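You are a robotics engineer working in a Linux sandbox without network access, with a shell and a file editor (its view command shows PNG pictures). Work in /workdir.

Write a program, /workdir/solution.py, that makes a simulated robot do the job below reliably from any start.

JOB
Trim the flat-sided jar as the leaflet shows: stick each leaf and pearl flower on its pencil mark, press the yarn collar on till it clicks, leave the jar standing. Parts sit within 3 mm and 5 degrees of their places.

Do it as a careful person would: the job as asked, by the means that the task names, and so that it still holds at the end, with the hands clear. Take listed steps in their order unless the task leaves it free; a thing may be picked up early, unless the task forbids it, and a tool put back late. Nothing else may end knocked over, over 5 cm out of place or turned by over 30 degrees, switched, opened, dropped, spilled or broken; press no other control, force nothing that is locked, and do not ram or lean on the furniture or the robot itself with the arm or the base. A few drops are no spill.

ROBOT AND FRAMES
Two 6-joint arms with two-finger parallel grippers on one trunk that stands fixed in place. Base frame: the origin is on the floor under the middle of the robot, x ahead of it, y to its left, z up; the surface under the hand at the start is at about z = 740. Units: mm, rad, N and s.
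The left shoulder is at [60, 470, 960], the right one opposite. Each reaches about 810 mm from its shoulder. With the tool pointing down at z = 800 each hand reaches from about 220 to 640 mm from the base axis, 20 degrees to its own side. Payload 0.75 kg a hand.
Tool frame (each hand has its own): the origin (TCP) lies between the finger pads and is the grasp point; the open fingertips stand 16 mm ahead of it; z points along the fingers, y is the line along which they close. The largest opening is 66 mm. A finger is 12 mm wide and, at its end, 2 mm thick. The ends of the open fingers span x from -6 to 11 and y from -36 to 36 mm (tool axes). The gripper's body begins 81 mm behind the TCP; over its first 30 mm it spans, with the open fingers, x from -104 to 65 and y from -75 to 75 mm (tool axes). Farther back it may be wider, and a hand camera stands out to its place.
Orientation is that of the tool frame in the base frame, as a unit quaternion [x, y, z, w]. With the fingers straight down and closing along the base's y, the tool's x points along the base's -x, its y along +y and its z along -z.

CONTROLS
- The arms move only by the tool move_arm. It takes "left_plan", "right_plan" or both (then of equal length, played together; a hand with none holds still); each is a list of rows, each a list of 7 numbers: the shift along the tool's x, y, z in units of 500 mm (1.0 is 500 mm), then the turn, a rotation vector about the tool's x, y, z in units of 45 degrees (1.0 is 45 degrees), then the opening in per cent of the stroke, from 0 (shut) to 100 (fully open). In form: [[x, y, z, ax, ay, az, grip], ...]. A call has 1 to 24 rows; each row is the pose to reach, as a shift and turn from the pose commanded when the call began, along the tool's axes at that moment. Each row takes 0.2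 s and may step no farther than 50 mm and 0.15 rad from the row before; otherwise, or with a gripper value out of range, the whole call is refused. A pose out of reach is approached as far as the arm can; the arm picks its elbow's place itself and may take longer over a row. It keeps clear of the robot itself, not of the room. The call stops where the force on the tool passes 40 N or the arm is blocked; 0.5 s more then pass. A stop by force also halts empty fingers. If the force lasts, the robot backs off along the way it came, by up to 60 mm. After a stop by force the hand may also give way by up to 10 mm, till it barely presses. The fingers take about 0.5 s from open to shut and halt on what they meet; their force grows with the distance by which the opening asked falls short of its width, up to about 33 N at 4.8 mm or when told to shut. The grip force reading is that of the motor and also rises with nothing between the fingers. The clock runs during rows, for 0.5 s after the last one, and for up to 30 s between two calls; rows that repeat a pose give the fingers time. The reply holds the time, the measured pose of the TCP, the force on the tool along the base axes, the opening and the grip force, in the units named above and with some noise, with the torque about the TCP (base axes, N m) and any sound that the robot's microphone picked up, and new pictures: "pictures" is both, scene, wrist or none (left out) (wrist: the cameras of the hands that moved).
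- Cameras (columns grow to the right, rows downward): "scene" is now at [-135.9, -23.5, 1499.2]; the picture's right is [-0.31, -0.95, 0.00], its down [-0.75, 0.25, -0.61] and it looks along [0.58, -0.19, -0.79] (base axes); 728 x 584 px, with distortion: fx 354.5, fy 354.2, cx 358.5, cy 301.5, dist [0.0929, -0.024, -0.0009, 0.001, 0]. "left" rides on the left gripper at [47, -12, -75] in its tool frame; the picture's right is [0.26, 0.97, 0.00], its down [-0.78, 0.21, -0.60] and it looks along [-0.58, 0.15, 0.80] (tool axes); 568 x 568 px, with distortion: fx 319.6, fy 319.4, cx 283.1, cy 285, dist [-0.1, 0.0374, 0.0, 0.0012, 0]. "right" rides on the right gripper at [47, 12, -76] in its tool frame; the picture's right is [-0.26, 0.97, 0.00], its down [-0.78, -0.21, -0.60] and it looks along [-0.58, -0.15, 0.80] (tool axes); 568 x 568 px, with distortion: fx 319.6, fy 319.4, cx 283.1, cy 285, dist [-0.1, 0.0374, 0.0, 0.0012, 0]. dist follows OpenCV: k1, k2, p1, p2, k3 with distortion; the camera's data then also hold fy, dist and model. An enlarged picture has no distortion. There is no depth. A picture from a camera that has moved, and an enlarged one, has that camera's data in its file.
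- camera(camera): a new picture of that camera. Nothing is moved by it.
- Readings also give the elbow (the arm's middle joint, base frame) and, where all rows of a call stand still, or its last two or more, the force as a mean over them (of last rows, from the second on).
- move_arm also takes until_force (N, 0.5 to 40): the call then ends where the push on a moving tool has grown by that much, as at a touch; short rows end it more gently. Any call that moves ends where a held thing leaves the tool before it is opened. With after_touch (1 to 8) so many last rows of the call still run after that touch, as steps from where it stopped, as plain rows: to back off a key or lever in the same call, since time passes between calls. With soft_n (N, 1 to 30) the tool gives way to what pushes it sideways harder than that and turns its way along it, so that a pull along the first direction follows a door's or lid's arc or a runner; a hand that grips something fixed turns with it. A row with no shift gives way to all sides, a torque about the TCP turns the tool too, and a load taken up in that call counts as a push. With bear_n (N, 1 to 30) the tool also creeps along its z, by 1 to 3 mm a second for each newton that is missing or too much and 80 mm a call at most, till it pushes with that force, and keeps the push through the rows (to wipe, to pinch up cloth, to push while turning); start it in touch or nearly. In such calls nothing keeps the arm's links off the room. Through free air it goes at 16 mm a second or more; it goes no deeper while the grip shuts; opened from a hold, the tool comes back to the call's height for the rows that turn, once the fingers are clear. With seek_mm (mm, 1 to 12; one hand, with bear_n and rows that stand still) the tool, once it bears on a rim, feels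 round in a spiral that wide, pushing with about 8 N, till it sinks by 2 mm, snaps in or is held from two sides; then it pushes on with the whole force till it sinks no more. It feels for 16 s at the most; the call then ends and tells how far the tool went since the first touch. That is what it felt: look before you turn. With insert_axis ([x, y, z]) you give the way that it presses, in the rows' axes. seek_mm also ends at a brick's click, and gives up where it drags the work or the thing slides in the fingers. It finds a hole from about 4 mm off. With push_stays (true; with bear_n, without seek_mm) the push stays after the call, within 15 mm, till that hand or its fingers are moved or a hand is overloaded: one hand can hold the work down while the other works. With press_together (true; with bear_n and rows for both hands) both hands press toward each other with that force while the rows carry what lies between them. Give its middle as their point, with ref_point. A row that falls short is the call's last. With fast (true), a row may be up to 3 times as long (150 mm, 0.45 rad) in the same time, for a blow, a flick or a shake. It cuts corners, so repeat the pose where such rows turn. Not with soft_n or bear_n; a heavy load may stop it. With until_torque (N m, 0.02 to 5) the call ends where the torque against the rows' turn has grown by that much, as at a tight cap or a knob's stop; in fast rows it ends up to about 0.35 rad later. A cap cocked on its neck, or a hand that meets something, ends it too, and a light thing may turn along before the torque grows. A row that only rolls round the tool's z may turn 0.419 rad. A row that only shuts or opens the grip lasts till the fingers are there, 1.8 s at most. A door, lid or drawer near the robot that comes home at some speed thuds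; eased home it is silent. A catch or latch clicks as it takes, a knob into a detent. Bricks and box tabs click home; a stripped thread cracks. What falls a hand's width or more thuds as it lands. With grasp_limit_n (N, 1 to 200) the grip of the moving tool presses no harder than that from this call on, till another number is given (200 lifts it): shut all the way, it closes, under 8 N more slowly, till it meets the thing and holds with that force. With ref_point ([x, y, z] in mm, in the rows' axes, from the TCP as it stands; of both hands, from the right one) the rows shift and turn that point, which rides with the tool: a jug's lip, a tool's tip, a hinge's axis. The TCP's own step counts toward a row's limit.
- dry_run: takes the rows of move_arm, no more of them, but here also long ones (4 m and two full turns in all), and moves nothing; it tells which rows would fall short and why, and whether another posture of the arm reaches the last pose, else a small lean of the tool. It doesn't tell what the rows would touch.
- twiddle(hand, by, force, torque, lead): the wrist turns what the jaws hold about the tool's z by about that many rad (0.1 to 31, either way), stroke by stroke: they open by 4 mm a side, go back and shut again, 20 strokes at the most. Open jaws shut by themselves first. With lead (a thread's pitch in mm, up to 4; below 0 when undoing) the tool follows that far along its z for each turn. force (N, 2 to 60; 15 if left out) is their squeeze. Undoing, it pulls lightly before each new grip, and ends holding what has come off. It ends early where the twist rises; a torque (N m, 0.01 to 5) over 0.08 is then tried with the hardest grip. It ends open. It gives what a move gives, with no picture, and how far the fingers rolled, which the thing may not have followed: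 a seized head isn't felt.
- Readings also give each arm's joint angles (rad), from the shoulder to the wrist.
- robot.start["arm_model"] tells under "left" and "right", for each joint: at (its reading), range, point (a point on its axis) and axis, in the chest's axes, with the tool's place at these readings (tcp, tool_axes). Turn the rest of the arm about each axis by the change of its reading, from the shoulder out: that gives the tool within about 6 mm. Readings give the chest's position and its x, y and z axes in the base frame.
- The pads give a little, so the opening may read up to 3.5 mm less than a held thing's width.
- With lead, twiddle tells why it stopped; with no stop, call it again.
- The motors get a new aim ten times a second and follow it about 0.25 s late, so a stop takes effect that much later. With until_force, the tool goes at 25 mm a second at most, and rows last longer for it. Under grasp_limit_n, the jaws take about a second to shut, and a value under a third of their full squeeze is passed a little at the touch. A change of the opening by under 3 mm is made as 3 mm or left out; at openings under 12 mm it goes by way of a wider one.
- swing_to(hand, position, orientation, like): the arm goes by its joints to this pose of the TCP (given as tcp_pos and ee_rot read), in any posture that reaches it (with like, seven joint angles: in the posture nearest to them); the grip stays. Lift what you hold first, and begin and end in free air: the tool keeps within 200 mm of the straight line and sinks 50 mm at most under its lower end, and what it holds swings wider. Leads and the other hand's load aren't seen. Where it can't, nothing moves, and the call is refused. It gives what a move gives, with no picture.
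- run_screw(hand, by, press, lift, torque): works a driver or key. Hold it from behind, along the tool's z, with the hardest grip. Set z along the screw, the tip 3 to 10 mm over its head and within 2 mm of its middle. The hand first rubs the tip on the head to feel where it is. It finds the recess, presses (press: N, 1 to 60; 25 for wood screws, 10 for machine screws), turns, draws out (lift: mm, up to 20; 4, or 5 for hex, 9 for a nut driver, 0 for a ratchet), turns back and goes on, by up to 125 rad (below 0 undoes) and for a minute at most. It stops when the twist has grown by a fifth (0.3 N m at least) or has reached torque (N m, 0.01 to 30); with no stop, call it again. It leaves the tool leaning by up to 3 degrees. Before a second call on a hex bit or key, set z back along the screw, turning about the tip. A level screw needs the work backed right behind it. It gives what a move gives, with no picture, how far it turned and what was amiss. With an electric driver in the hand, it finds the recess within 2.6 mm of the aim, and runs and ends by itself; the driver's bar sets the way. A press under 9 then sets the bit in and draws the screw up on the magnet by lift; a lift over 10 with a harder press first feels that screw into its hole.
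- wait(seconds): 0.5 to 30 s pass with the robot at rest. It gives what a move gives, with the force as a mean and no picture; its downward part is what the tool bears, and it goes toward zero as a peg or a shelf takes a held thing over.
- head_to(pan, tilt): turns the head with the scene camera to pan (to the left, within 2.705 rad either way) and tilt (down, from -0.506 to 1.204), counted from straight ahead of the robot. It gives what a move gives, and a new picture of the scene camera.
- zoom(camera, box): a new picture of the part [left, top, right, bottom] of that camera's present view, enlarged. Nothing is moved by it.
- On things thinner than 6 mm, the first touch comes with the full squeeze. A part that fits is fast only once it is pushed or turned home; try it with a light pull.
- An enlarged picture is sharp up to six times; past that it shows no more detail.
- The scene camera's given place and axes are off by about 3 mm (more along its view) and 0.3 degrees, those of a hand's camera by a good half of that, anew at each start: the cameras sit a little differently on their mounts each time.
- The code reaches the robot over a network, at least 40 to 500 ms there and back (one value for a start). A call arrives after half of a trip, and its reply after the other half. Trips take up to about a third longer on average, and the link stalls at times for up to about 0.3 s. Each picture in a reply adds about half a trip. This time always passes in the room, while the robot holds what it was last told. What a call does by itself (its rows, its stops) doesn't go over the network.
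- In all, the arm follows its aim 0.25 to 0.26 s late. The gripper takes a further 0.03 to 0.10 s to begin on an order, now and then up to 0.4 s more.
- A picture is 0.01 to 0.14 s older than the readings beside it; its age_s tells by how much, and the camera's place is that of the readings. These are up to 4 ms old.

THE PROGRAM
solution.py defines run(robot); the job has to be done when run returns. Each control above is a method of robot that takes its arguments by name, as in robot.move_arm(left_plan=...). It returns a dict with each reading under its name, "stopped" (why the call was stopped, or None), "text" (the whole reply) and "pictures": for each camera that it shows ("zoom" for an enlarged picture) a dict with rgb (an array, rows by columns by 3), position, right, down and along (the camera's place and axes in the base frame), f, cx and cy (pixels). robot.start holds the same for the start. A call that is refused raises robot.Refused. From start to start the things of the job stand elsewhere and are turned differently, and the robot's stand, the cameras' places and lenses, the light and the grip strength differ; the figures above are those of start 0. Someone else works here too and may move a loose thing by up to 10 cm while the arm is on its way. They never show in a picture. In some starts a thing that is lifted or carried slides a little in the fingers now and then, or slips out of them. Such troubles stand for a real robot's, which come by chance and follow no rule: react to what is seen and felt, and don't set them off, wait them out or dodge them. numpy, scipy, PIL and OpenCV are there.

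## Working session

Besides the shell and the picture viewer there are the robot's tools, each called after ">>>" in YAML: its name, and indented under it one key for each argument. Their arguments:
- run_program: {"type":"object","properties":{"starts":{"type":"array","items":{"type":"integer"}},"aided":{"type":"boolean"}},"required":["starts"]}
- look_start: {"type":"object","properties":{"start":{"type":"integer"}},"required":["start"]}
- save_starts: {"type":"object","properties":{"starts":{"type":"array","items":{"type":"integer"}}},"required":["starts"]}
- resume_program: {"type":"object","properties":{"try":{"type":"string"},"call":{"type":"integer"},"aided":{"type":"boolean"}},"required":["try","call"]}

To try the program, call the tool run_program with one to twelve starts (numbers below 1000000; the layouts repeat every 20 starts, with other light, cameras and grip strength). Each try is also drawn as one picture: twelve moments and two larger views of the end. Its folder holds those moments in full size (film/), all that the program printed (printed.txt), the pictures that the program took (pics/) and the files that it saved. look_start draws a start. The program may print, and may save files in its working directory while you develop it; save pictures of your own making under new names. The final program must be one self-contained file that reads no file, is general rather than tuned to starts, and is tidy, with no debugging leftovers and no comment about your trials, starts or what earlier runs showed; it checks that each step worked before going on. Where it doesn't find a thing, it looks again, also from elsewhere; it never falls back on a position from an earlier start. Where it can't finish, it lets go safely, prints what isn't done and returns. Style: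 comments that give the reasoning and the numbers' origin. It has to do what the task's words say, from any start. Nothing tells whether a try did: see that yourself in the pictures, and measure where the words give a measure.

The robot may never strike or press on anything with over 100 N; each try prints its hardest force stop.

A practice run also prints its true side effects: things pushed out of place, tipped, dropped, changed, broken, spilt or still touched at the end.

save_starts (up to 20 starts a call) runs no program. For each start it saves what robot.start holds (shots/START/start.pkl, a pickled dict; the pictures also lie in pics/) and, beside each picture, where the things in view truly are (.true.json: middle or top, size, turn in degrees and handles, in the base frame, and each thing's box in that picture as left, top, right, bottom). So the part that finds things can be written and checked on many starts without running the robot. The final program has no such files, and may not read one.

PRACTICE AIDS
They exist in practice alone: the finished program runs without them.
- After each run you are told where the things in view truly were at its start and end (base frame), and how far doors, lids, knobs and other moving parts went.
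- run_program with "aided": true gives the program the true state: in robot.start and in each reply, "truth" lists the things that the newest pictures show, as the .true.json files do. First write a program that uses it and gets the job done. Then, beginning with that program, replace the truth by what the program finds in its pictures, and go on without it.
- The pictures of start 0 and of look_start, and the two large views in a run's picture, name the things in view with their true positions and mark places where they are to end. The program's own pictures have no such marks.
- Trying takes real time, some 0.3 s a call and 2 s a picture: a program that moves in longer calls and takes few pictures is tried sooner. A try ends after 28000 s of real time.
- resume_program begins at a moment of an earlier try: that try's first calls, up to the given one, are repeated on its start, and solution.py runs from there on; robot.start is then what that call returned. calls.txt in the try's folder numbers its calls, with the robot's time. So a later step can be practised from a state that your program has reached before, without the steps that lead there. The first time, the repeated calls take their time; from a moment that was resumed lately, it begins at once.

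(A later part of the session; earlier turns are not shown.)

```bash
cd /workdir && sed -n 36,82p src/d_arm.py; cat src/e_plan.py
```

```text
    def __init__(self, robot, name):
        self.robot, self.name = robot, name
        start = robot.start
        model = start['arm_model'][name]
        chest = np.array([0, 0, start['chest position'][2]])
        self.zero = np.array(model['at'])[JOINTS]
        self.limits = np.array(model['range'])[JOINTS]
        self.axes = np.array(model['axis'])[JOINTS]
        self.axes /= np.linalg.norm(self.axes, axis=1)[:, None]
        self.points = np.array(model['point'])[JOINTS] + chest
        self.home = pose(Rotation.from_matrix(np.array(model['tool_axes']).T).as_matrix(), model['tcp'] + chest)
        self.offsets = np.zeros(6)
        self.bias = np.array([1, -5, -4, 3, -1, 1]) * 1e-3
        self.habit = np.zeros(2)
        self.held, self.heard, self.parked = None, '', False
        self.read(start)
        self.aim, self.in_step = self.q + LAG.mean(0), False
        self.grip = 100.0
        self.lens = Picture(start['pictures'][name])
        self.cast = self.lens.grey_cast()
        self.mount = self.given_mount = inv(self.fk(self.q)[0]) @ self.lens.T
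        self.tilt = np.zeros(3)
        self.rests, self.sights, self.covariance = {}, [], None

    def fk(self, q):
        R, t = np.eye(3), np.zeros(3)
        axes, points = np.empty((6, 3)), np.empty((6, 3))
        for i, (axis, point) in enumerate(zip(self.axes, self.points)):
            axes[i], points[i] = R @ axis, R @ point + t
            R = R @ turn(axis * (q[i] - self.zero[i]))
            t = points[i] - R @ point
        T = pose(R, t) @ self.home
        return T, np.vstack([np.cross(axes, T[:3, 3] - points).T, axes.T])

    def ik(self, T, q):
        """Joint readings near q at which the tool truly is at T, or None."""
        q = q + self.offsets
        weight = np.r_[1, 1, 1, 300, 300, 300]
        for _ in range(40):
            now, J = self.fk(q)
            e, J = gap(now, T) * weight, J * weight[:, None]
            if abs(e).max() < 0.01:
                q = q - self.offsets
                return q if (q > self.limits[:, 0] + 0.03).all() and (q < self.limits[:, 1] - 0.03).all() else None
            step = np.linalg.solve(J.T @ J + np.eye(6), J.T @ e)
            q = q + step * min(1, 0.4 / max(abs(step).max(), 1e-9))
        return None
TIP = np.array([3.5, 0, 16])
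PAD = np.array([2.7, 0, 6])
HAND = np.array([(x, y, z) for xs, w, z in (((-104, 65), 75, -81), ((-6, 11), 36, 16)) for x in xs for y in (-w, w)])
GRIPPER = np.array([(x, side * w, z) for side in (-1, -0.5, 0, 0.5, 1) for x, w, z in (
    (-106, 24, -104), (-78, 24, -95), (-50, 24, -86), (-22, 77, -77), (22, 77, -77), (45, 27, -76), (67, 27, -76))])


def fingers(opening):
    """Points on the fingers, which are wedges with a tip of 10.4 by 2.2 mm."""
    return np.array([(x, side * (opening / 2 + thick), 16 - t) for t in (0, 5, 11, 19, 32, 50) for side in (-1, 1)
                     for x in (-1.7 - 0.36 * t, 3.5, 8.7 + 0.2 * t) for thick in (0, 2.2 + 0.44 * t)])


def width(shape, held):
    """The width between the jaws of a thing that has this pose in the tool's frame."""
    return 42.0 if isinstance(shape, Jar) else np.ptp(apply(held, shape.cloud)[:, 1])


def neck_grip(lean, around=0):
    """The tool in the jar's frame: `lean` degrees off the jar's axis, `around` degrees from the marked side."""
    R = rot_y(around) @ rot_x(lean - 90) @ np.array([[0, -1.0, 0], [-1, 0, 0], [0, 0, -1]])
    a = np.radians(lean)
    return pose(R, np.array([0, 115.5 + 6 * np.sin(a) + 10 * np.cos(a), -25]) - R @ PAD)


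def top_grip(height, turned=0, lean=0):
    """The tool in a part's frame: from above, with the fingertips' lower corner at this height. The more the tool
    leans, the less of the pads is beside a flat part, so the nearer that corner comes to its middle."""
    R, corner = rot_z(turned) @ rot_y(lean) @ DOWN, np.clip(lean / 35, -1, 1)
    return pose(R, [0, 0, height + 5.2 * (1 - abs(corner)) * abs(R[2, 0])] - R @ (TIP - [5.2 * corner, 0, 0]))


def raised(T, height):
    return shift(0, 0, height) @ T


def backed(T):
    """The tool drawn back along its fingers till they are clear of the jar's neck."""
    return T @ shift(0, 0, -45)


def hovering(T, shape=None):
    """The tool so far above and behind its place that the camera sees that place past the fingertips, or past
    the collar in them."""
    return raised(T, 50) @ shift(-25, 0, 0) if shape is COLLAR else raised(T, 14) @ shift(-10, 0, -28)


def flipped(J):
    return J @ shift(0, 0, -50) @ pose(rot_y(180))


def is_upright(J):
    return J[2, 1] > 0.9


def upper_side(J):
    """By how many degrees a lying jar's upper side is round from the marked one."""
    return np.degrees(np.arctan2(J[2, 0], J[2, 2]))


def rising(J, n=15):
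    """Poses that tip a lying jar up over the edge of its foot."""
    edge = np.r_[apply(J, [0, 0, -25])[:2], TABLE]
    axis = np.cross(J[:3, 1], [0, 0, 1])
    return [about(J, edge, turn(axis * f * np.pi / 2)) for f in np.linspace(0, 1, n + 1)]


def on_its_back(J):
    return J @ shift(0, 0, -50) @ pose(rot_x(-90)) @ shift(0, 0, 50)


def gliding(J, to, angle, n=None):
    """Poses that take a standing jar's axis to a place while it turns by an angle."""
    neck = apply(J, NECK)
    way = np.r_[to[:2] - neck[:2], 0]
    n = n or int(max(norm(way) / 15, abs(angle) / 6)) + 1
    return [shift(*way * f) @ about(J, neck, rot_z(angle * f)) for f in np.linspace(0, 1, n + 1)]


def outline(left, right, low, high):
    """Points round a rectangle."""
    return along(np.array([(left, low, 0), (right, low, 0), (right, high, 0), (left, high, 0)], float), 44, 0, 0)[:, :3]


FOOT = outline(-38, 38, -50, 0)[:, [0, 2, 1]]
BED = outline(-40, 40, -50, 135)


class Table:
    """What is known to be table, and what stands and lies on it."""

    def __init__(self):
        self.boards = self.leaflet = self.rim = self.jar = None
        self.things, self.posts, self.disproved, self.failed_grips = [], [], [], []

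    def lay_out(self, picture, boards, leaflet):
        self.boards, self.leaflet, self.things = boards, leaflet, []
        corners = np.vstack([apply(B, BOARD.cloud) for B in boards])
        xs, ys = corners[:, 0].min() - 4 - np.arange(0, 200, 4), np.linspace(*[B[1, 3] for B in boards], 40)
        grid = np.stack(np.meshgrid(xs, ys, [TABLE]), -1)[:, :, 0]
        light = sample(picture.tints(corners[0], 1), picture.project(grid))[..., 2]
        edge = np.median(abs(light[:, 3:] - light[:, :-3]), 0) > 0.1
        if edge.any():
            corners = np.vstack([corners, grid[[0, -1], edge.argmax()]])
        self.rim = ConvexHull(corners[:, :2]).equations

    def others(self, but=None):
        """The shapes and poses of the stuck parts and of the loose things."""
        return ([(PARTS[k], self.jar.T @ T) for k, T in self.jar.shape.stuck.items()]
                + [(thing.shape, thing.T) for thing in self.things if thing is not but])

    def within(self, points):
        return -(points[..., :2] @ self.rim[:, :2].T + self.rim[:, 2]).max(-1)

    def off_boards(self, points):
        """The distance to the nearest board, below 0 over one."""
        points = np.concatenate([points[..., :2], 0 * points[..., :1]], -1)
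        return np.min([(abs(apply(inv(B), points)[..., :2]) - [100, 120]).max(-1) for B in self.boards], 0)

    def off_leaflet(self, points):
        """The distance to the space behind the leaflet's face, which leans back by 143 mm over its 265."""
        x, y, z = np.moveaxis(apply(inv(self.leaflet), points), -1, 0)
        return np.max([0.47 * z - 0.88 * x, abs(y) - 210, z - 265], 0)

    def off_things(self, points):
        return np.min([np.linalg.norm(points[..., :2] - thing.T[:2, 3], axis=-1) - thing.shape.radius
                       for thing in self.things] + [np.full(points.shape[:-1], 999.0)], 0)

    def room(self, points):
        return np.minimum(self.off_boards(points), self.off_things(points))

    def off_bodies(self, points, but):
        """The distance to the jar, the posts and the other parts. A part may lie on the jar, so that counts 4 mm lower."""
        bodies = [(self.jar.shape, raised(self.jar.T, -4)), (JAR_NECK, self.jar.T), *self.others(but)]
        return np.min([shape.distance(T, points) for shape, T in bodies + self.posts], 0)

    def above_ground(self, points):
        return np.minimum(points[..., 2] - TABLE, np.maximum(self.off_boards(points), points[..., 2] - TABLE - 18))

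    def clears(self, T, part, places=np.zeros(3)):
        """Whether the gripper's body is free of everything with the tool at T, shifted by each of `places`."""
        body = apply(T, GRIPPER) + places[..., None, :]
        return ((np.minimum(self.above_ground(body), self.off_bodies(body, part)).min(-1) > 0)
                & (self.off_leaflet(apply(T, HAND) + places[..., None, :]).min(-1) > 12))

    def finger_room(self, T, part, opening):
        """The room round the open fingers at T, up to the 4 mm that are enough; 6 mm less where such a grip has failed."""
        points = apply(T, fingers(opening))
        failed = sum(norm(apply(T, TIP) - apply(F, TIP)) < 10 and abs(T[:3, 1] @ F[:3, 1]) > 0.9 and T[:3, 2] @ F[:3, 2] > 0.98
                     for F in self.failed_grips)
        return min(self.above_ground(points + [0, 0, 4]).min(), self.off_bodies(points, part).min(), 4) - 6 * failed

    def places(self, step):
        """A grid over the table."""
        grid = np.stack(np.meshgrid(np.arange(200, 750, step), np.arange(-650, 650, step), [0.0]), -1).reshape(-1, 3)
        return grid[self.within(grid) > 0]


def tipping(arm, J, leans=(70, 80, 60)):
    """The grip and the joints' way for tipping up a jar that lies at J, with the run-in at both ends; or None."""
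    for lean, aside in [(lean, aside) for lean in leans for aside in (0, -12, 12, -22, 22, -33, 33)]:
        grip = neck_grip(lean, upper_side(J) + aside)
        path = [T @ grip for T in rising(J, 3)]
        if arm.postures([backed(path[0]), *path, backed(path[-1])]) is not None:
            return grip
    return None


def beyond_reach(arms, J, places=np.zeros(3)):
    """By how much the farthest mark of a lying jar, shifted by each of `places`, is too far for its arm."""
    marks = apply(J, [mark[:3, 3] for mark in MARKS]) + places[..., None, :]
    shoulders = np.array([arms[part is FLOWER].points[1] for part in PARTS])
    return np.linalg.norm((marks - shoulders)[..., :2], axis=-1).max(-1) - 592


def choose_bed(table, arms):
    """Where to lay the jar down: with the most to spare to the boards, the table's rim and the arms' reach."""
    places, options = table.places(6), []
    for yaw in range(10, 71, 5):
        J = lying(0, 0, yaw)
        spots = places[beyond_reach(arms, J, places) < 0]
        bed = spots[:, None] + apply(J, BED)
        spare = np.min([table.room(bed).min(1), table.within(bed[:, BED[:, 1] < 100]).min(1),
                        -beyond_reach(arms, J, spots),
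                        605 - np.linalg.norm((spots + apply(J, NECK) - arms[1].points[1])[:, :2], axis=1)], 0)
        options += [(min(s, 25) - 0.03 * x - 0.05 * abs(yaw - 40), x, y, yaw) for s, (x, y, _) in zip(spare, spots) if s > 2]
    for _, x, y, yaw in sorted(options, reverse=True):
        if all(tipping(arms[1], lying(x + d, y + d, yaw), [70]) is not None for d in (-10, 0, 8)):
            return lying(x, y, yaw)
    raise Trouble('there is no room to lay the jar down')


def choose_meeting(table, arms, J):
    """Where to stand the jar for the collar: both arms must reach it from straight above."""
    places = table.places(6)
    reach = np.max([np.linalg.norm((places - arm.points[1])[:, :2], axis=1) for arm in arms], 0)
    foot = places[:, None] + apply(J, FOOT) - apply(J, NECK)
    spare = np.min([table.room(foot).min(1), table.within(foot).min(1), 580 - reach], 0)
    if spare.max() < 2:
        raise Trouble('there is no room to stand the jar where both arms reach it')
    return places[spare.argmax()]


def carrying(arm, J, to, angle):
    """The grip on a standing jar and the way round in which the arm can carry and turn it; or None."""
    for lean in (0, 15, 30, 45) if is_upright(J) else (80, 70, 60):
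        options = []
        for way in (angle, angle - np.copysign(360, angle))[:1 + (abs(angle) > 90)]:
            for around in range(0, 360, 20) if is_upright(J) else upper_side(J) + np.arange(-30, 31, 15):
                grip = neck_grip(lean, around)
                path = [T @ grip for T in gliding(J, to, way, int(abs(way) / 45) + 2)]
                qs = arm.postures([backed(path[0]), *path, backed(path[-1])])
                if qs is not None:
                    options.append((abs(qs[:, 5]).max() + abs(qs[:, 3]).max() + abs(way) / 100, around, way))
        if options:
            _, around, way = min(options)
            return neck_grip(lean, around), way
    return None


def close_views(arm, table, part):
    """Poses for looking at a part: first straight down, where nothing hides it, then along free lines of sight that
    differ by 40 degrees or as much as the arm can manage."""
    views = []
    for lean, side in [(lean, side) for lean in (-14, -2, 12, 26, 42) for side in range(-150, 151, 30)]:
        V = arm.view(part.middle, 180 + 2 * max(lean - 20, 0), lean, side)
        if arm.postures([V]) is not None and table.clears(V, part) and table.finger_room(V, part, 66) > 3:
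            way = (V @ arm.mount)[:3, 3] - part.middle
            ray = part.middle + np.outer([12, 18, 26, 40, 70], way / norm(way))
            free = min(table.above_ground(ray).min(), table.off_bodies(ray, part).min(), 7)
            views.append((V, way / norm(way), 4 * free - 0.02 * abs(side)))
    chosen = []
    while views and len(chosen) < 6:
        angles = [np.degrees(np.arccos(max(way @ other for _, other, _ in chosen))) if chosen else -np.degrees(np.arccos(way[2]))
                  for _, way, _ in views]
        chosen.append(views.pop(np.argmax(np.minimum(angles, 40) + [merit for _, _, merit in views])))
        views = [view for view in views if view[1] @ chosen[-1][1] < 0.97]
    return [V for V, _, _ in chosen]


def choose_grip(arm, table, part, here, there, opening):
    """How to take a part that lies flat at `here` and to put it down at `there`: the room round the fingers, the
    part's frame (of those that look alike) and the grip in that frame; or None."""
    shape, options = part.shape, []
    height, turns = (-3, range(0, 360, 30)) if shape is COLLAR else (0.5, (0, 180))
    for lean in (0, 15, -15, 30, -30):
        for turned in turns:
            grip = top_grip(height, turned, lean)
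            end = arm.postures([there @ grip, hovering(there @ grip, shape)])
            if end is None or table.off_leaflet(apply(there @ grip, HAND)).min() < 12:
                continue
            for P in [here @ pose(rot_z(a)) for a in range(0, 360, shape.period)]:
                first = arm.postures([P @ grip, hovering(P @ grip)])
                if first is not None and table.clears(P @ grip, part):
                    room = table.finger_room(P @ grip, part, min(opening, 66))
                    spare = min(table.off_leaflet(apply(T @ grip, HAND)).min() for T in (P, there))
                    options.append((0.6 * abs(lean) - 5 * room + abs(first[0, 5]) + abs(end[0, 5]) + 40 / spare, room, P, grip))
        if any(room > 3 for _, room, _, _ in options):
            break
    return min(options, key=lambda option: option[0])[1:] if options else None


def choose_spot(arm, owner, table, part, held, lean):
    """The tool's pose for putting a held part down with this lean, on a free spot near the arm that is to use it."""
    places = table.places(12)
    off = table.off_boards(places)
    places[:, 2] = TABLE + 18 * (off < 0)
    spare = np.min([abs(off), table.within(places), table.off_bodies(places + [0, 0, 6], part)], 0)
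    far = [np.linalg.norm((places - point)[:, :2], axis=1) for point in (owner.points[1], arm.points[1], part.middle)]
    cost = np.maximum(far[0], 440) + 0.3 * far[2] - 5 * places[:, 2]
    free = np.flatnonzero((spare > part.shape.radius + 18) & (far[1] < 660))
    places, options = places[free[np.argsort(cost[free])]][:400], []
    for turned in range(0, 360, 20):
        T = top_grip(0, turned, lean)
        T = shift(*-apply(T @ held, part.shape.middle)[:2], -min(apply(T @ held, part.shape.cloud)[:, 2].min(), 0)) @ T
        for rank in np.flatnonzero(table.clears(T, part, places))[:200:4]:
            qs = arm.postures([shift(*places[rank]) @ T, hovering(shift(*places[rank]) @ T)])
            if qs is not None:
                options.append((rank / 20 + abs(qs[0, [3, 5]]).sum(), shift(*places[rank]) @ T))
                break
    return min(options, key=lambda option: option[0])[1] if options else None


def closing_ways(part):
    """The level lines along which the jaws can close on a part: the grip's heading, and the sine of the angle by
    which that line misses a width of the part. A leaf is taken by its sides or tips, a round thing across."""
    x, y, z = part.T[:3, :3].T
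    if part.shape is LEAF:
        return [(np.degrees(np.arctan2(axis[1], axis[0])) + side, abs(axis[2]) + penalty)
                for axis, penalty in ((y, 0), (x, 0.15)) for side in (90, -90)]
    return [(turned, abs(rot_z(turned)[:, 1] @ z)) for turned in np.degrees(np.arctan2(z[1], z[0])) + np.arange(0, 360, 15)]


def choose_regrip(arm, owner, table, part):
    """How to take a part that lies badly and to put it down as nearly face up as can be: the tool's two poses and the
    opening, or None. The tool rolls it about the line between the pads by leaning one way first and the other way
    after. Let go within 65 degrees of face up, it falls flat."""
    middle, face = part.middle, part.T[:3, 2]
    floor = apply(part.T, part.shape.cloud)[:, 2].min()
    options = []
    for turned, skewed in closing_ways(part):
        forward = rot_z(turned)[:, 0]
        tilt = np.degrees(np.arctan2(face @ forward, face[2]))
        for lean in (0, 15, -15, 30, -30, 38, -38, 45, -45, 51, -51) if skewed < 0.65 else ():
            centred = shift(*middle[:2], 0) @ top_grip(max(floor + 0.5, middle[2] - 3), turned, lean)
            if not table.clears(centred, part) or arm.postures([centred, hovering(centred)]) is None:
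                continue
            opening = min(width(part.shape, inv(centred) @ part.T) + (15 if part.shape is COLLAR else 8), 66)
            for aside in (0, -2.5, 2.5) if abs(lean) < 20 else (0,):
                T = shift(*aside * forward) @ centred
                cost = 30 * skewed + 0.12 * abs(lean) + abs(aside) - 6 * table.finger_room(T, part, opening)
                for last in (0, 15, -15, 30, -30, 45, -45, 52, -54, -60, -66, -72):
                    left = abs(wrap(tilt + last - lean))
                    options.append((cost + 0.08 * abs(last) + 0.25 * left + min(max(left - 60, 0), 20), T, opening, last))
    refused = set()
    for _, T, opening, last in sorted(options, key=lambda option: option[0]):
        if last not in refused:
            spot = choose_spot(arm, owner, table, part, inv(T) @ part.T, last)
            if spot is not None:
                return T, spot, opening
            refused.add(last)
    return None
```

```bash
cd /workdir && cat src/f_scene.py; sed -n 1,300p src/g_job.py
```

```text
class Scene:
    """The head's camera, which finds things to about 8 mm while both arms are parked."""

    def __init__(self, robot, pan):
        self.robot = robot
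        self.whole = Picture(robot.head_to(pan=pan, tilt=0.95)['pictures']['scene'])
        self.whole.cast = self.whole.grey_cast()

    def look_at(self, points, margin):
        reply = self.robot.zoom(camera='scene', box=self.whole.box(points, margin))
        return Picture(reply['pictures']['zoom'], self.whole.cast)

    def find_boards(self):
        guesses = [pose(rot_z(angle), (0, 0, TABLE)) for angle in range(0, 180, 8)]
        fits = [Fit([self.whole], BOARD, T, [20, 20, 2, 0.003, 0.003, 0.2])
                for _, T in scan(self.whole, BOARD, guesses, (450, 0), (170, 525), 350)[:4]]
        boards = [fit.T for fit in fits if fit.share > 0.65][:2]
        if len(boards) < 2:
            raise Trouble('the two boards are not to be seen')
        return sorted(boards, key=lambda B: -B[1, 3])

    def find_leaflet(self):
        guesses = [pose(rot_z(angle), (0, 0, TABLE)) for angle in range(-28, 29, 4)]
        for _, T in scan(self.whole, LEAFLET, guesses, (720, 0), (150, 350), 100)[:3]:
            fit = Fit([self.whole], LEAFLET, T, [20, 20, 2, 0.003, 0.02, 0.2], (5, 3, 2, 1.5, 1))
            if fit.share > 0.6:
                return fit.T
        raise Trouble('the leaflet is not to be seen')

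    def find_jar(self, shape, last):
        """The jar's pose, standing or lying, and whether it is known which of its wide sides has the marks."""
        on_side = pose(rot_y(90), (25, 0, -12))
        kinds = [[standing(0, 0, yaw) for yaw in range(0, 180, 15)],
                 [lying(0, 0, yaw) for yaw in range(0, 360, 12)],
                 [lying(0, 0, yaw) @ on_side for yaw in range(0, 360, 12)]]
        if last is not None and not is_upright(last):
            kinds[:2] = kinds[1::-1]
        spread = [20, 20, 3, 0.005, 0.005, 0.2]
        for guesses in kinds:
            for _, T in scan(self.whole, shape, guesses, (450, 0), (190, 330), 110)[:3]:
                rough = Fit([self.whole], shape, T, spread, (5, 3, 2, 2))
                if rough.share < 0.55:
                    continue
                picture = self.look_at(apply(rough.T, shape.cloud), 25)
                fits = [Fit([picture], shape, J, spread) for J in (rough.T, flipped(rough.T))]
                dbg('  jar?', rough.T[:3, 3], [(round(f.share, 2), round(f.face, 2), f.face_shown) for f in fits])
                fits.sort(key=lambda fit: (fit.good, fit.face_shown, -fit.T[1, 2]))
                if fits[1].good:
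                    found = fits[1].T
                    level = min((J for T in guesses for J in (T, flipped(T))), key=lambda J: norm(gap(J, found)[3:]))
                    J = pose(turn([0, 0, gap(level, found)[5]]) @ level[:3, :3], [*found[:2, 3], level[2, 3]])
                    return J, fits[0].face_shown or fits[1].face_shown
        raise Trouble('the jar is not to be seen')

    def find_loose(self, table, wanted):
        """Looks on the boards first, then round them, till as many loose things as are wanted are on the table: first
        for those that lie as they were laid out, then for fallen ones."""
        steps = [(0, 0), (80, 100), (80, -100), (-80, 100), (-80, -100)]
        middles, pictures = [B[:2, 3] + step for step in steps for B in table.boards], {}
        for fallen in (False, True):
            for i, middle in enumerate(middles):
                if len(table.things) < sum(wanted.values()):
                    pictures[i] = pictures.get(i) or self.look_at([*middle, TABLE + 25], 160)
                    find_loose(pictures[i], middle, 180, table, wanted, fallen)


def resting(T, shape, eye, table):
    """Moves a pose along the line of sight to what the thing can lie on: with the doubt about its height."""
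    middle, lowest = apply(T, shape.middle), apply(T, shape.cloud)[:, 2].min()

    def at(height):
        return shift(*(middle - eye) * (height - lowest) / (middle[2] - eye[2])) @ T

    u, v, _ = apply(inv(table.jar.T) @ at(TABLE + 50), shape.middle)
    if table.jar.T[2, 2] > 0.9 and abs(u) < 36 and 0 < v < 110:
        return at(TABLE + 50), 2
    if table.off_boards(apply(at(TABLE + 18), shape.middle)) < 0:
        return at(TABLE + (18 if shape is COLLAR else 26)), 6
    return at(TABLE), 2


def stands_out(picture, T):
    """Whether the middle of a flower is lighter than what is round it, by 15 per cent: it is white on both sides."""
    middle = apply(T, FLOWER.middle)
    inner, outer = (np.median(sample(picture.tints(middle, 0.5), picture.project(middle + ring(r, 0))[None])[..., 2]) for r in (2, 13))
    return inner - outer > 0.14


def find_loose(picture, middle, half, table, wanted, fallen):
    """Adds what a picture shows in a square round `middle` to the table's things, up to the numbers wanted."""
    jar = table.jar
    laid_out = {COLLAR: [np.eye(3)] + [rot_z(a) @ rot_y(40) for a in range(0, 360, 30)],
                LEAF: [rot_z(a) for a in range(0, 180, 12)], FLOWER: [np.eye(3)]}
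    if jar.T[2, 2] < 0.9:
        picture.hide(apply(jar.T, jar.shape.cloud))
    for shape, least in ((COLLAR, 0.25), (LEAF, 0.4), (FLOWER, 0.22)):
        missing = wanted.get(shape, 0) - sum(thing.shape is shape for thing in table.things)
        if not missing:
            continue
        for other, T in table.others():
            picture.hide(apply(T, other.cloud * 1.15))
        guesses = [shape.posed(R, (0, 0, TABLE + 25)) for R in (attitudes(shape, 20) if fallen else laid_out[shape])]
        slack = 0.2 if fallen or shape is COLLAR else 0.003
        for score, T in scan(picture, shape, guesses, middle, (half, half), 120)[:30]:
            if score < least or not missing:
                break
            fit = Fit([picture], shape, T, [3, 3, 2, slack, slack, 0.2])
            T, height = resting(fit.T, shape, picture.T[:3, 3], table)
            place = apply(T, shape.middle)
            taken = [apply(U, other.middle) for other, U in table.others()] + table.disproved
            right = (fit.share > 0.65 and (shape is not FLOWER or stands_out(picture, fit.T)) if fallen
                     else fit.good and fit.pearls > 0.035)
            dbg('  loose?', fallen, shape.kind, place, f'{score:.2f} {fit.share:.2f} {fit.pearls:.2f}') if right else 0
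            if (right and table.within(place) > -130 and table.off_leaflet(place) > 5
                    and all(norm((place - other)[:2]) > 10 for other in taken)):
                table.things.append(Thing(shape, T, (6, 6, height, 1.0 if shape is FLOWER else 0.1)))
                missing -= 1


JAR_WEIGHT = 4.0
OVER_PARTS, OVER_JAR = 832.0, 910.0
WIDTHS = {LEAF: 11.0, FLOWER: 15.5, COLLAR: 51.0}
GOOD_ENOUGH = [(2.6, 4.2), (2.0, 3.2), (2.2, 3.5), (2.4, 3.8), (2.5, 4.0)]
SEAT = pose(rot_x(-90), (0, 121, -25))


class Job:
    def __init__(self, robot):
        self.robot, self.table = robot, Table()
        self.arms = self.left, self.right = Arm(robot, 'left'), Arm(robot, 'right')
        self.face_known = self.collar_on = False
        self.doubted, self.troubles, self.pattern = set(), [], None

    @property
    def jar(self):
        return self.table.jar

    @property
    def over(self):
        return OVER_JAR if self.jar is None or is_upright(self.jar.T) else OVER_PARTS

    def alone(self, arm):
        """The arms work in turn, the other one out of the way."""
        (self.left if arm is self.right else self.right).park()
        return arm

    def survey(self, pan):
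        for arm in self.arms:
            arm.park()
        for arm in self.arms:
            if arm.mount is arm.given_mount:
                arm.find_mount()
        scene, table = Scene(self.robot, pan), self.table
        table.lay_out(scene.whole, scene.find_boards(), scene.find_leaflet())
        shape = self.jar.shape if self.jar else Jar()
        J, self.face_known = scene.find_jar(shape, self.jar and self.jar.T)
        table.jar = Thing(shape, J, (6, 6, 0.3, 0.04))
        left = [part for k, part in enumerate(PARTS) if k not in shape.stuck]
        scene.find_loose(table, {COLLAR: int(not self.collar_on), LEAF: left.count(LEAF), FLOWER: left.count(FLOWER)})
        table.posts = table.posts or [(POSTS[thing.shape], pose(rot_z(heading(thing.T)), [*thing.middle[:2], TABLE + 30]))
                                      for thing in table.things if thing.shape in PARTS]
        dbg('SURVEY', self.robot.n, J[:3, 3], heading(J), self.face_known, [(t.shape.kind, t.T[:3, 3].round().tolist()) for t in self.table.things])

    # ---- the jar

    def jar_views(self, arm):
        """Poses in the arm's reach from which its camera sees the jar, the marked side first."""
        jar = self.jar
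        middle = apply(jar.T, jar.shape.middle)
        if is_upright(jar.T):
            face = wrap(np.degrees(np.arctan2(-jar.T[1, 2], -jar.T[0, 2])) - arm.outward(middle))
            near = np.clip(face, -90, 90)
            views = [(240, 40, near, 0), (240, 35, near * 0.4, 0), (230, 22, near * 0.7, 55), (230, 22, near * 0.7, -55),
                     (240, 30, 0, 0), (260, 45, 0, 0), (240, 30, -near * 0.4, 0)]
        else:
            views = [(250, 20, 0, 0), (210, 25, 0, 55), (210, 25, 0, -55), (180, 10, 0, 0), (230, 35, 40, 0), (230, 35, -40, 0)]
        return [V for V in (arm.view(middle, *view) for view in views) if arm.posture(V) is not None]

    def watch_jar(self, arm, T, always=True):
        """Looks at the jar from as many sides as it takes for the tool to come to T within about 1.5 mm."""
        jar, seen, missed = self.jar, 0, 0
        for V in self.jar_views(arm):
            if (seen or not always) and arm.doubt(jar, T) < 1.7:
                return
            self.alone(arm).travel(V, self.over)
            fit = arm.see(jar)
            if fit is None and not self.face_known:
                jar.put(flipped(jar.T), jar.rest.spread)
                fit = arm.see(jar)
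                self.face_known = fit is not None
                if fit is None:
                    jar.put(flipped(jar.T), jar.rest.spread)
            seen, missed = seen + (fit is not None), missed + (fit is None)
            self.face_known |= fit is not None and fit.face_shown
            if missed > seen + 1:
                break
        dbg('  watched', seen, missed, arm.doubt(jar, T))
        if not seen or arm.doubt(jar, T) > 3.5:
            raise Trouble('the jar is not where it was')

    def take_jar(self, arm, grip):
        jar = self.jar
        self.watch_jar(arm, jar.T @ grip, always=False)
        self.alone(arm).jaws(64)
        arm.travel(backed(jar.T @ grip), self.over + 20)
        before = jar.T
        if arm.see(jar) is None or norm(gap(before, jar.T)[:3]) > 6:
            raise Trouble('the jar is not where it was')
        if arm.settle(jar.T @ grip) > 5:
            raise Trouble("the hand does not get to the jar's neck")
        held = inv(arm.tool) @ jar.T
        held[1, 3] -= apply(held, NECK)[1]
        arm.jaws(0)
        arm.held = (jar, held)
        self.check_grip(arm)
        return inv(held)

    def check_grip(self, arm):
        """The pads give, so the opening reads up to 3.5 mm under the width of what is held."""
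        thing, held = arm.held
        if not -4.5 < arm.opening - width(thing.shape, held) < 3.5:
            dbg('  LOST', arm.opening, self.robot.n)
            raise Trouble(f'the {arm.name} hand has not got what it should hold')

    def leave_jar(self, arm, J):
        self.check_grip(arm)
        arm.jaws(60)
        arm.held = None
        self.jar.put(J, (4, 4, 0.3, 0.06))
        arm.move(backed(arm.tool), step=12)

    def carry_jar(self, to, angle):
        """Takes the standing jar to a place and turns it, or as much of that as one arm can do in one grip."""
        J = self.jar.T
        between_arms = choose_meeting(self.table, self.arms, J) if is_upright(J) else (to + apply(J, NECK)) / 2
        hops = [(to, angle), (to, angle / 2), (to, 0), (between_arms, 0)]
        for (to, angle), arm in [(hop, arm) for hop in hops for arm in self.arms[::-1]]:
            plan = norm(apply(J, NECK)[:2] - to[:2]) + abs(angle) > 5 and carrying(arm, J, to, angle)
            if plan:
                break
        else:
            raise Trouble('no arm can carry the jar from where it stands')
        dbg('CARRY', self.robot.n, arm.name, to, plan[1])
        grip = self.take_jar(arm, plan[0])
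        path = gliding(self.jar.T, to, plan[1] - np.degrees(gap(J, self.jar.T)[5]) * (angle != 0))
        swept = np.array([apply(T, FOOT if is_upright(J) else BED) for T in path])
        lift = 10 if self.table.off_boards(swept).min() > 5 else 30
        if is_upright(J) and self.table.off_things(swept).min() < 5:
            lift = 58
        arm.move(raised(path[0], lift) @ grip, step=8, load=JAR_WEIGHT)
        self.check_grip(arm)
        arm.follow(arm.solve([raised(T, lift) @ grip for T in path[1:]], arm.q), JAR_WEIGHT)
        dbg('  carried', gap(raised(path[-1], lift) @ grip, arm.tool) * [1, 1, 1, 57, 57, 57])
        self.check_grip(arm)
        arm.move(path[-1] @ grip, step=5)
        dbg('  down', gap(path[-1] @ grip, arm.tool) * [1, 1, 1, 57, 57, 57], arm.force)
        self.leave_jar(arm, path[-1])

    def carry_to_bed(self):
        J, bed = self.jar.T, choose_bed(self.table, self.arms)
        goal = rising(bed)[-1] if is_upright(J) else bed @ shift(0, 0, -25) @ pose(rot_y(-upper_side(J))) @ shift(0, 0, 25)
        self.carry_jar(apply(goal, NECK), np.degrees(gap(J, goal)[5]))

    def tip_jar(self):
        """Lays the standing jar on its back, or stands the lying one up, with the edge of its foot on the table."""
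        down = is_upright(self.jar.T)
        for arm in self.arms[::-1]:
            grip = tipping(arm, on_its_back(self.jar.T) if down else self.jar.T)
            if grip is not None:
                break
        else:
            return self.carry_to_bed()
        dbg('TIP', self.robot.n, down, arm.name)
        grip = self.take_jar(arm, grip)
        path = rising(on_its_back(self.jar.T))[::-1] if down else rising(self.jar.T)
        arm.follow(arm.solve([raised(T, 2) @ grip for T in path[:-1]], arm.q), JAR_WEIGHT / 2)
        self.check_grip(arm)
        arm.move(path[-1] @ grip, step=4)
        dbg('  down', gap(path[-1] @ grip, arm.tool) * [1, 1, 1, 57, 57, 57], arm.force)
        self.leave_jar(arm, path[-1])

    def lay_jar(self):
        """Gets the jar on its back where both arms reach its marks."""
        for _ in range(7):
            if self.jar.T[2, 2] > 0.9:
                if beyond_reach(self.arms, self.jar.T) < 4:
                    return
                self.carry_to_bed()
            elif is_upright(self.jar.T):
                arm = self.right if self.jar.T[1, 3] < 120 else self.left
                self.watch_jar(arm, self.jar.T @ neck_grip(30), always=not self.face_known)
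                J = on_its_back(self.jar.T)
                bed = apply(J, BED)
                fits = (beyond_reach(self.arms, J) < -5 and self.table.room(bed).min() > 3
                        and self.table.within(bed[BED[:, 1] < 100]).min() > 0 and tipping(self.right, J, [70]) is not None)
                self.tip_jar() if fits else self.carry_to_bed()
            else:
                self.tip_jar()
        raise Trouble('the jar could not be laid down')

    def stand_jar(self):
        """Gets the jar standing where the left arm reaches it from straight above."""
        for _ in range(4):
            if not is_upright(self.jar.T):
                self.tip_jar()
        if not is_upright(self.jar.T):
            raise Trouble('the jar could not be stood up')
        self.check_trim()
        for _ in range(4):
            if norm((apply(self.jar.T, NECK) - self.left.points[1])[:2]) < 582:
                return
            self.carry_jar(choose_meeting(self.table, self.arms, self.jar.T), 0)
        raise Trouble('the jar could not be brought to the left arm')

    # ---- loose things

    def loose(self, shape, place):
        """The loose thing of this shape that is nearest to its place. The hands look for what the head can't see."""
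        table = self.table
        spots = sorted(table.places(130), key=lambda spot: norm(spot - self.jar.T[:3, 3]))
        while not any(thing.shape is shape for thing in table.things):
            if not spots:
                table.disproved.clear()
                raise Trouble('a part is not to be seen')
            spot = spots.pop(0) + [0, 0, TABLE + 15]
            arm = self.left if spot[1] > 0 else self.right
            V = arm.view(spot, 270, 10)
            if arm.posture(V) is not None and table.clears(V, None):
                self.alone(arm).travel(V, OVER_JAR)
                picture = arm.look_at(spot, 115)
                for fallen in (False, True):
                    find_loose(picture, spot[:2], 115, table, {shape: 1}, fallen)
        return min((thing for thing in table.things if thing.shape is shape), key=lambda thing: norm(gap(thing.T, place)[:2]))

    def others(self, part):
        """The poses of the parts that could be taken for this one."""
        return [T for _, T in self.table.others(part)]

    def shows_face(self, picture, shape, T):
        """A flower's pearls mottle it by about 0.18; its glued side is plain. A leaf's face has the glitter that was
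        seen on a leaf on its post: that correlates by 0.5 to 1, the glued side by 0.3 at most."""
        dbg('   face?', facing(picture, T), mottling(picture, T) if shape is FLOWER else self.pattern is None or alike(self.pattern, glitter(picture, T)))
        if shape is FLOWER:
            return mottling(picture, T) > 0.08
        return self.pattern is None or alike(self.pattern, glitter(picture, T)) > 0.45

    def examine(self, arm, part):
        """Finds how a part lies, whichever way that is, from three sides on which nothing hides it."""
        shape, middle, table = part.shape, part.middle, self.table
        guesses = [shape.posed(R, middle) for R in attitudes(shape, 12)]
        sights, best = [], (0.6, None, [])
        for looks, V in enumerate(close_views(arm, table, part), 1):
            self.alone(arm).travel(V, self.over)
            picture = arm.look_at(middle, shape.radius + 26)
            found = [(score, apply(T, shape.middle)) for score, T in search(picture, shape, guesses, 24)
                     if score > 0.3 and all(norm(gap(T, other)[:2]) > 7 for other in self.others(part))]
            dbg('  look', self.robot.n, found[:2])
            for _, point in found[:1]:
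                for group in [*combinations(sights, 1), *combinations(sights, 2)]:
                    centre, miss = crossing([*group, (picture, point)], middle)
                    pictures = [other for other, _ in group] + [picture]
                    if miss < 2.6 + shape.cell:
                        share, T = fit_freely(pictures, shape, centre)
                        dbg('   fit', len(pictures), apply(T, shape.middle), T[:3, 2], f'{miss:.1f} {share:.2f}')
                        best = max(best, (share + 0.25 * (len(pictures) == 3), T, pictures), key=lambda option: option[0])
                sights.append((picture, point))
            if (len(best[2]) == 3 and best[0] > 1.1) or looks - len(sights) == 3:
                break
        _, T, pictures = best
        if T is None:
            table.disproved.append(middle)
            raise Trouble('a part is not where it was')
        front = max(pictures, key=lambda picture: abs(facing(picture, T)))
        if (T[2, 2] if shape is COLLAR else facing(front, T)) < 0:
            T = shape.turned_over(T)
        if shape is not COLLAR and not any([self.shows_face(p, shape, T) for p in pictures if p is front or facing(p, T) > 0.6]):
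            T = shape.turned_over(T)
        part.put(T, (3, 3, 2, 1.0 if shape is FLOWER else 0.1))
        before = table.boards
        table.boards = [Fit(pictures, BOARD, B, [5, 5, 0.1, 1e-3, 1e-3, 0.005], (2, 1, 0.5, 0.3)).T for B in table.boards]
        dbg(' EXAMINED', self.robot.n, arm.name, shape.kind, part.middle, T[:3, 2], f'{heading(T):.0f} {best[0]:.2f}', sum(gap(a, b)[:2] for a, b in zip(before, table.boards)))

    def hover_over(self, arm, part, T):
        """Hovers over the grip T on an examined part, and gives that grip as it should be by the look from there.
        Where a board or the jar hides the part from there, the fingers have to tell."""
        arm.travel(hovering(T), self.over + 40)
        picture = arm.look_at(part.middle, part.shape.radius + 12)
        fit = Fit([picture], part.shape, part.T, [2, 2, 1.2, 0.02, 0.02, 0.02], (6, 4, 2.5, 1.5, 1, 0.7))
        moved = apply(fit.T, part.shape.middle) - part.middle
        dbg('  over', self.robot.n, moved, fit.share)
        if fit.share > 0.7 and norm(moved) < 6:
            part.T = shift(*moved) @ part.T
            return shift(*moved) @ T
        ray = np.linspace(part.middle, picture.T[:3, 3], 20)[2:]
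        if min(self.table.above_ground(ray).min(), self.table.off_bodies(ray, part).min()) > 6 and fit.share < 0.5:
            self.table.failed_grips.append(T)
            raise Trouble('a part is not where it was')
        return T

    def take_part(self, arm, part, T, opening):
        """Grips a part that the hand hovers over and has just seen, with the tool at T."""
        arm.jaws(opening)
        reached, blocked = arm.approach(T, within=1.3)
        held = inv(reached) @ part.T
        held[1, 3] -= apply(held, part.shape.middle)[1]
        if not blocked:
            arm.jaws(0, 200 if part.shape is COLLAR else 12)
            dbg('  took', self.robot.n, arm.opening, width(part.shape, held), held[:3, 3], arm.force)
        if blocked or not -4.5 < arm.opening - width(part.shape, held) < 3.5:
            arm.jaws(opening)
            self.table.failed_grips.append(T)
            raise Trouble('the fingers came down on something' if blocked else 'the fingers did not close on the part alone')
        arm.held = (part, held)

    def put_down(self, arm, T):
        part, held = arm.held
        arm.travel(hovering(T), self.over + 40)
        arm.approach(T, within=2.5)
        dbg('  put', self.robot.n, arm.opening, arm.force)
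```

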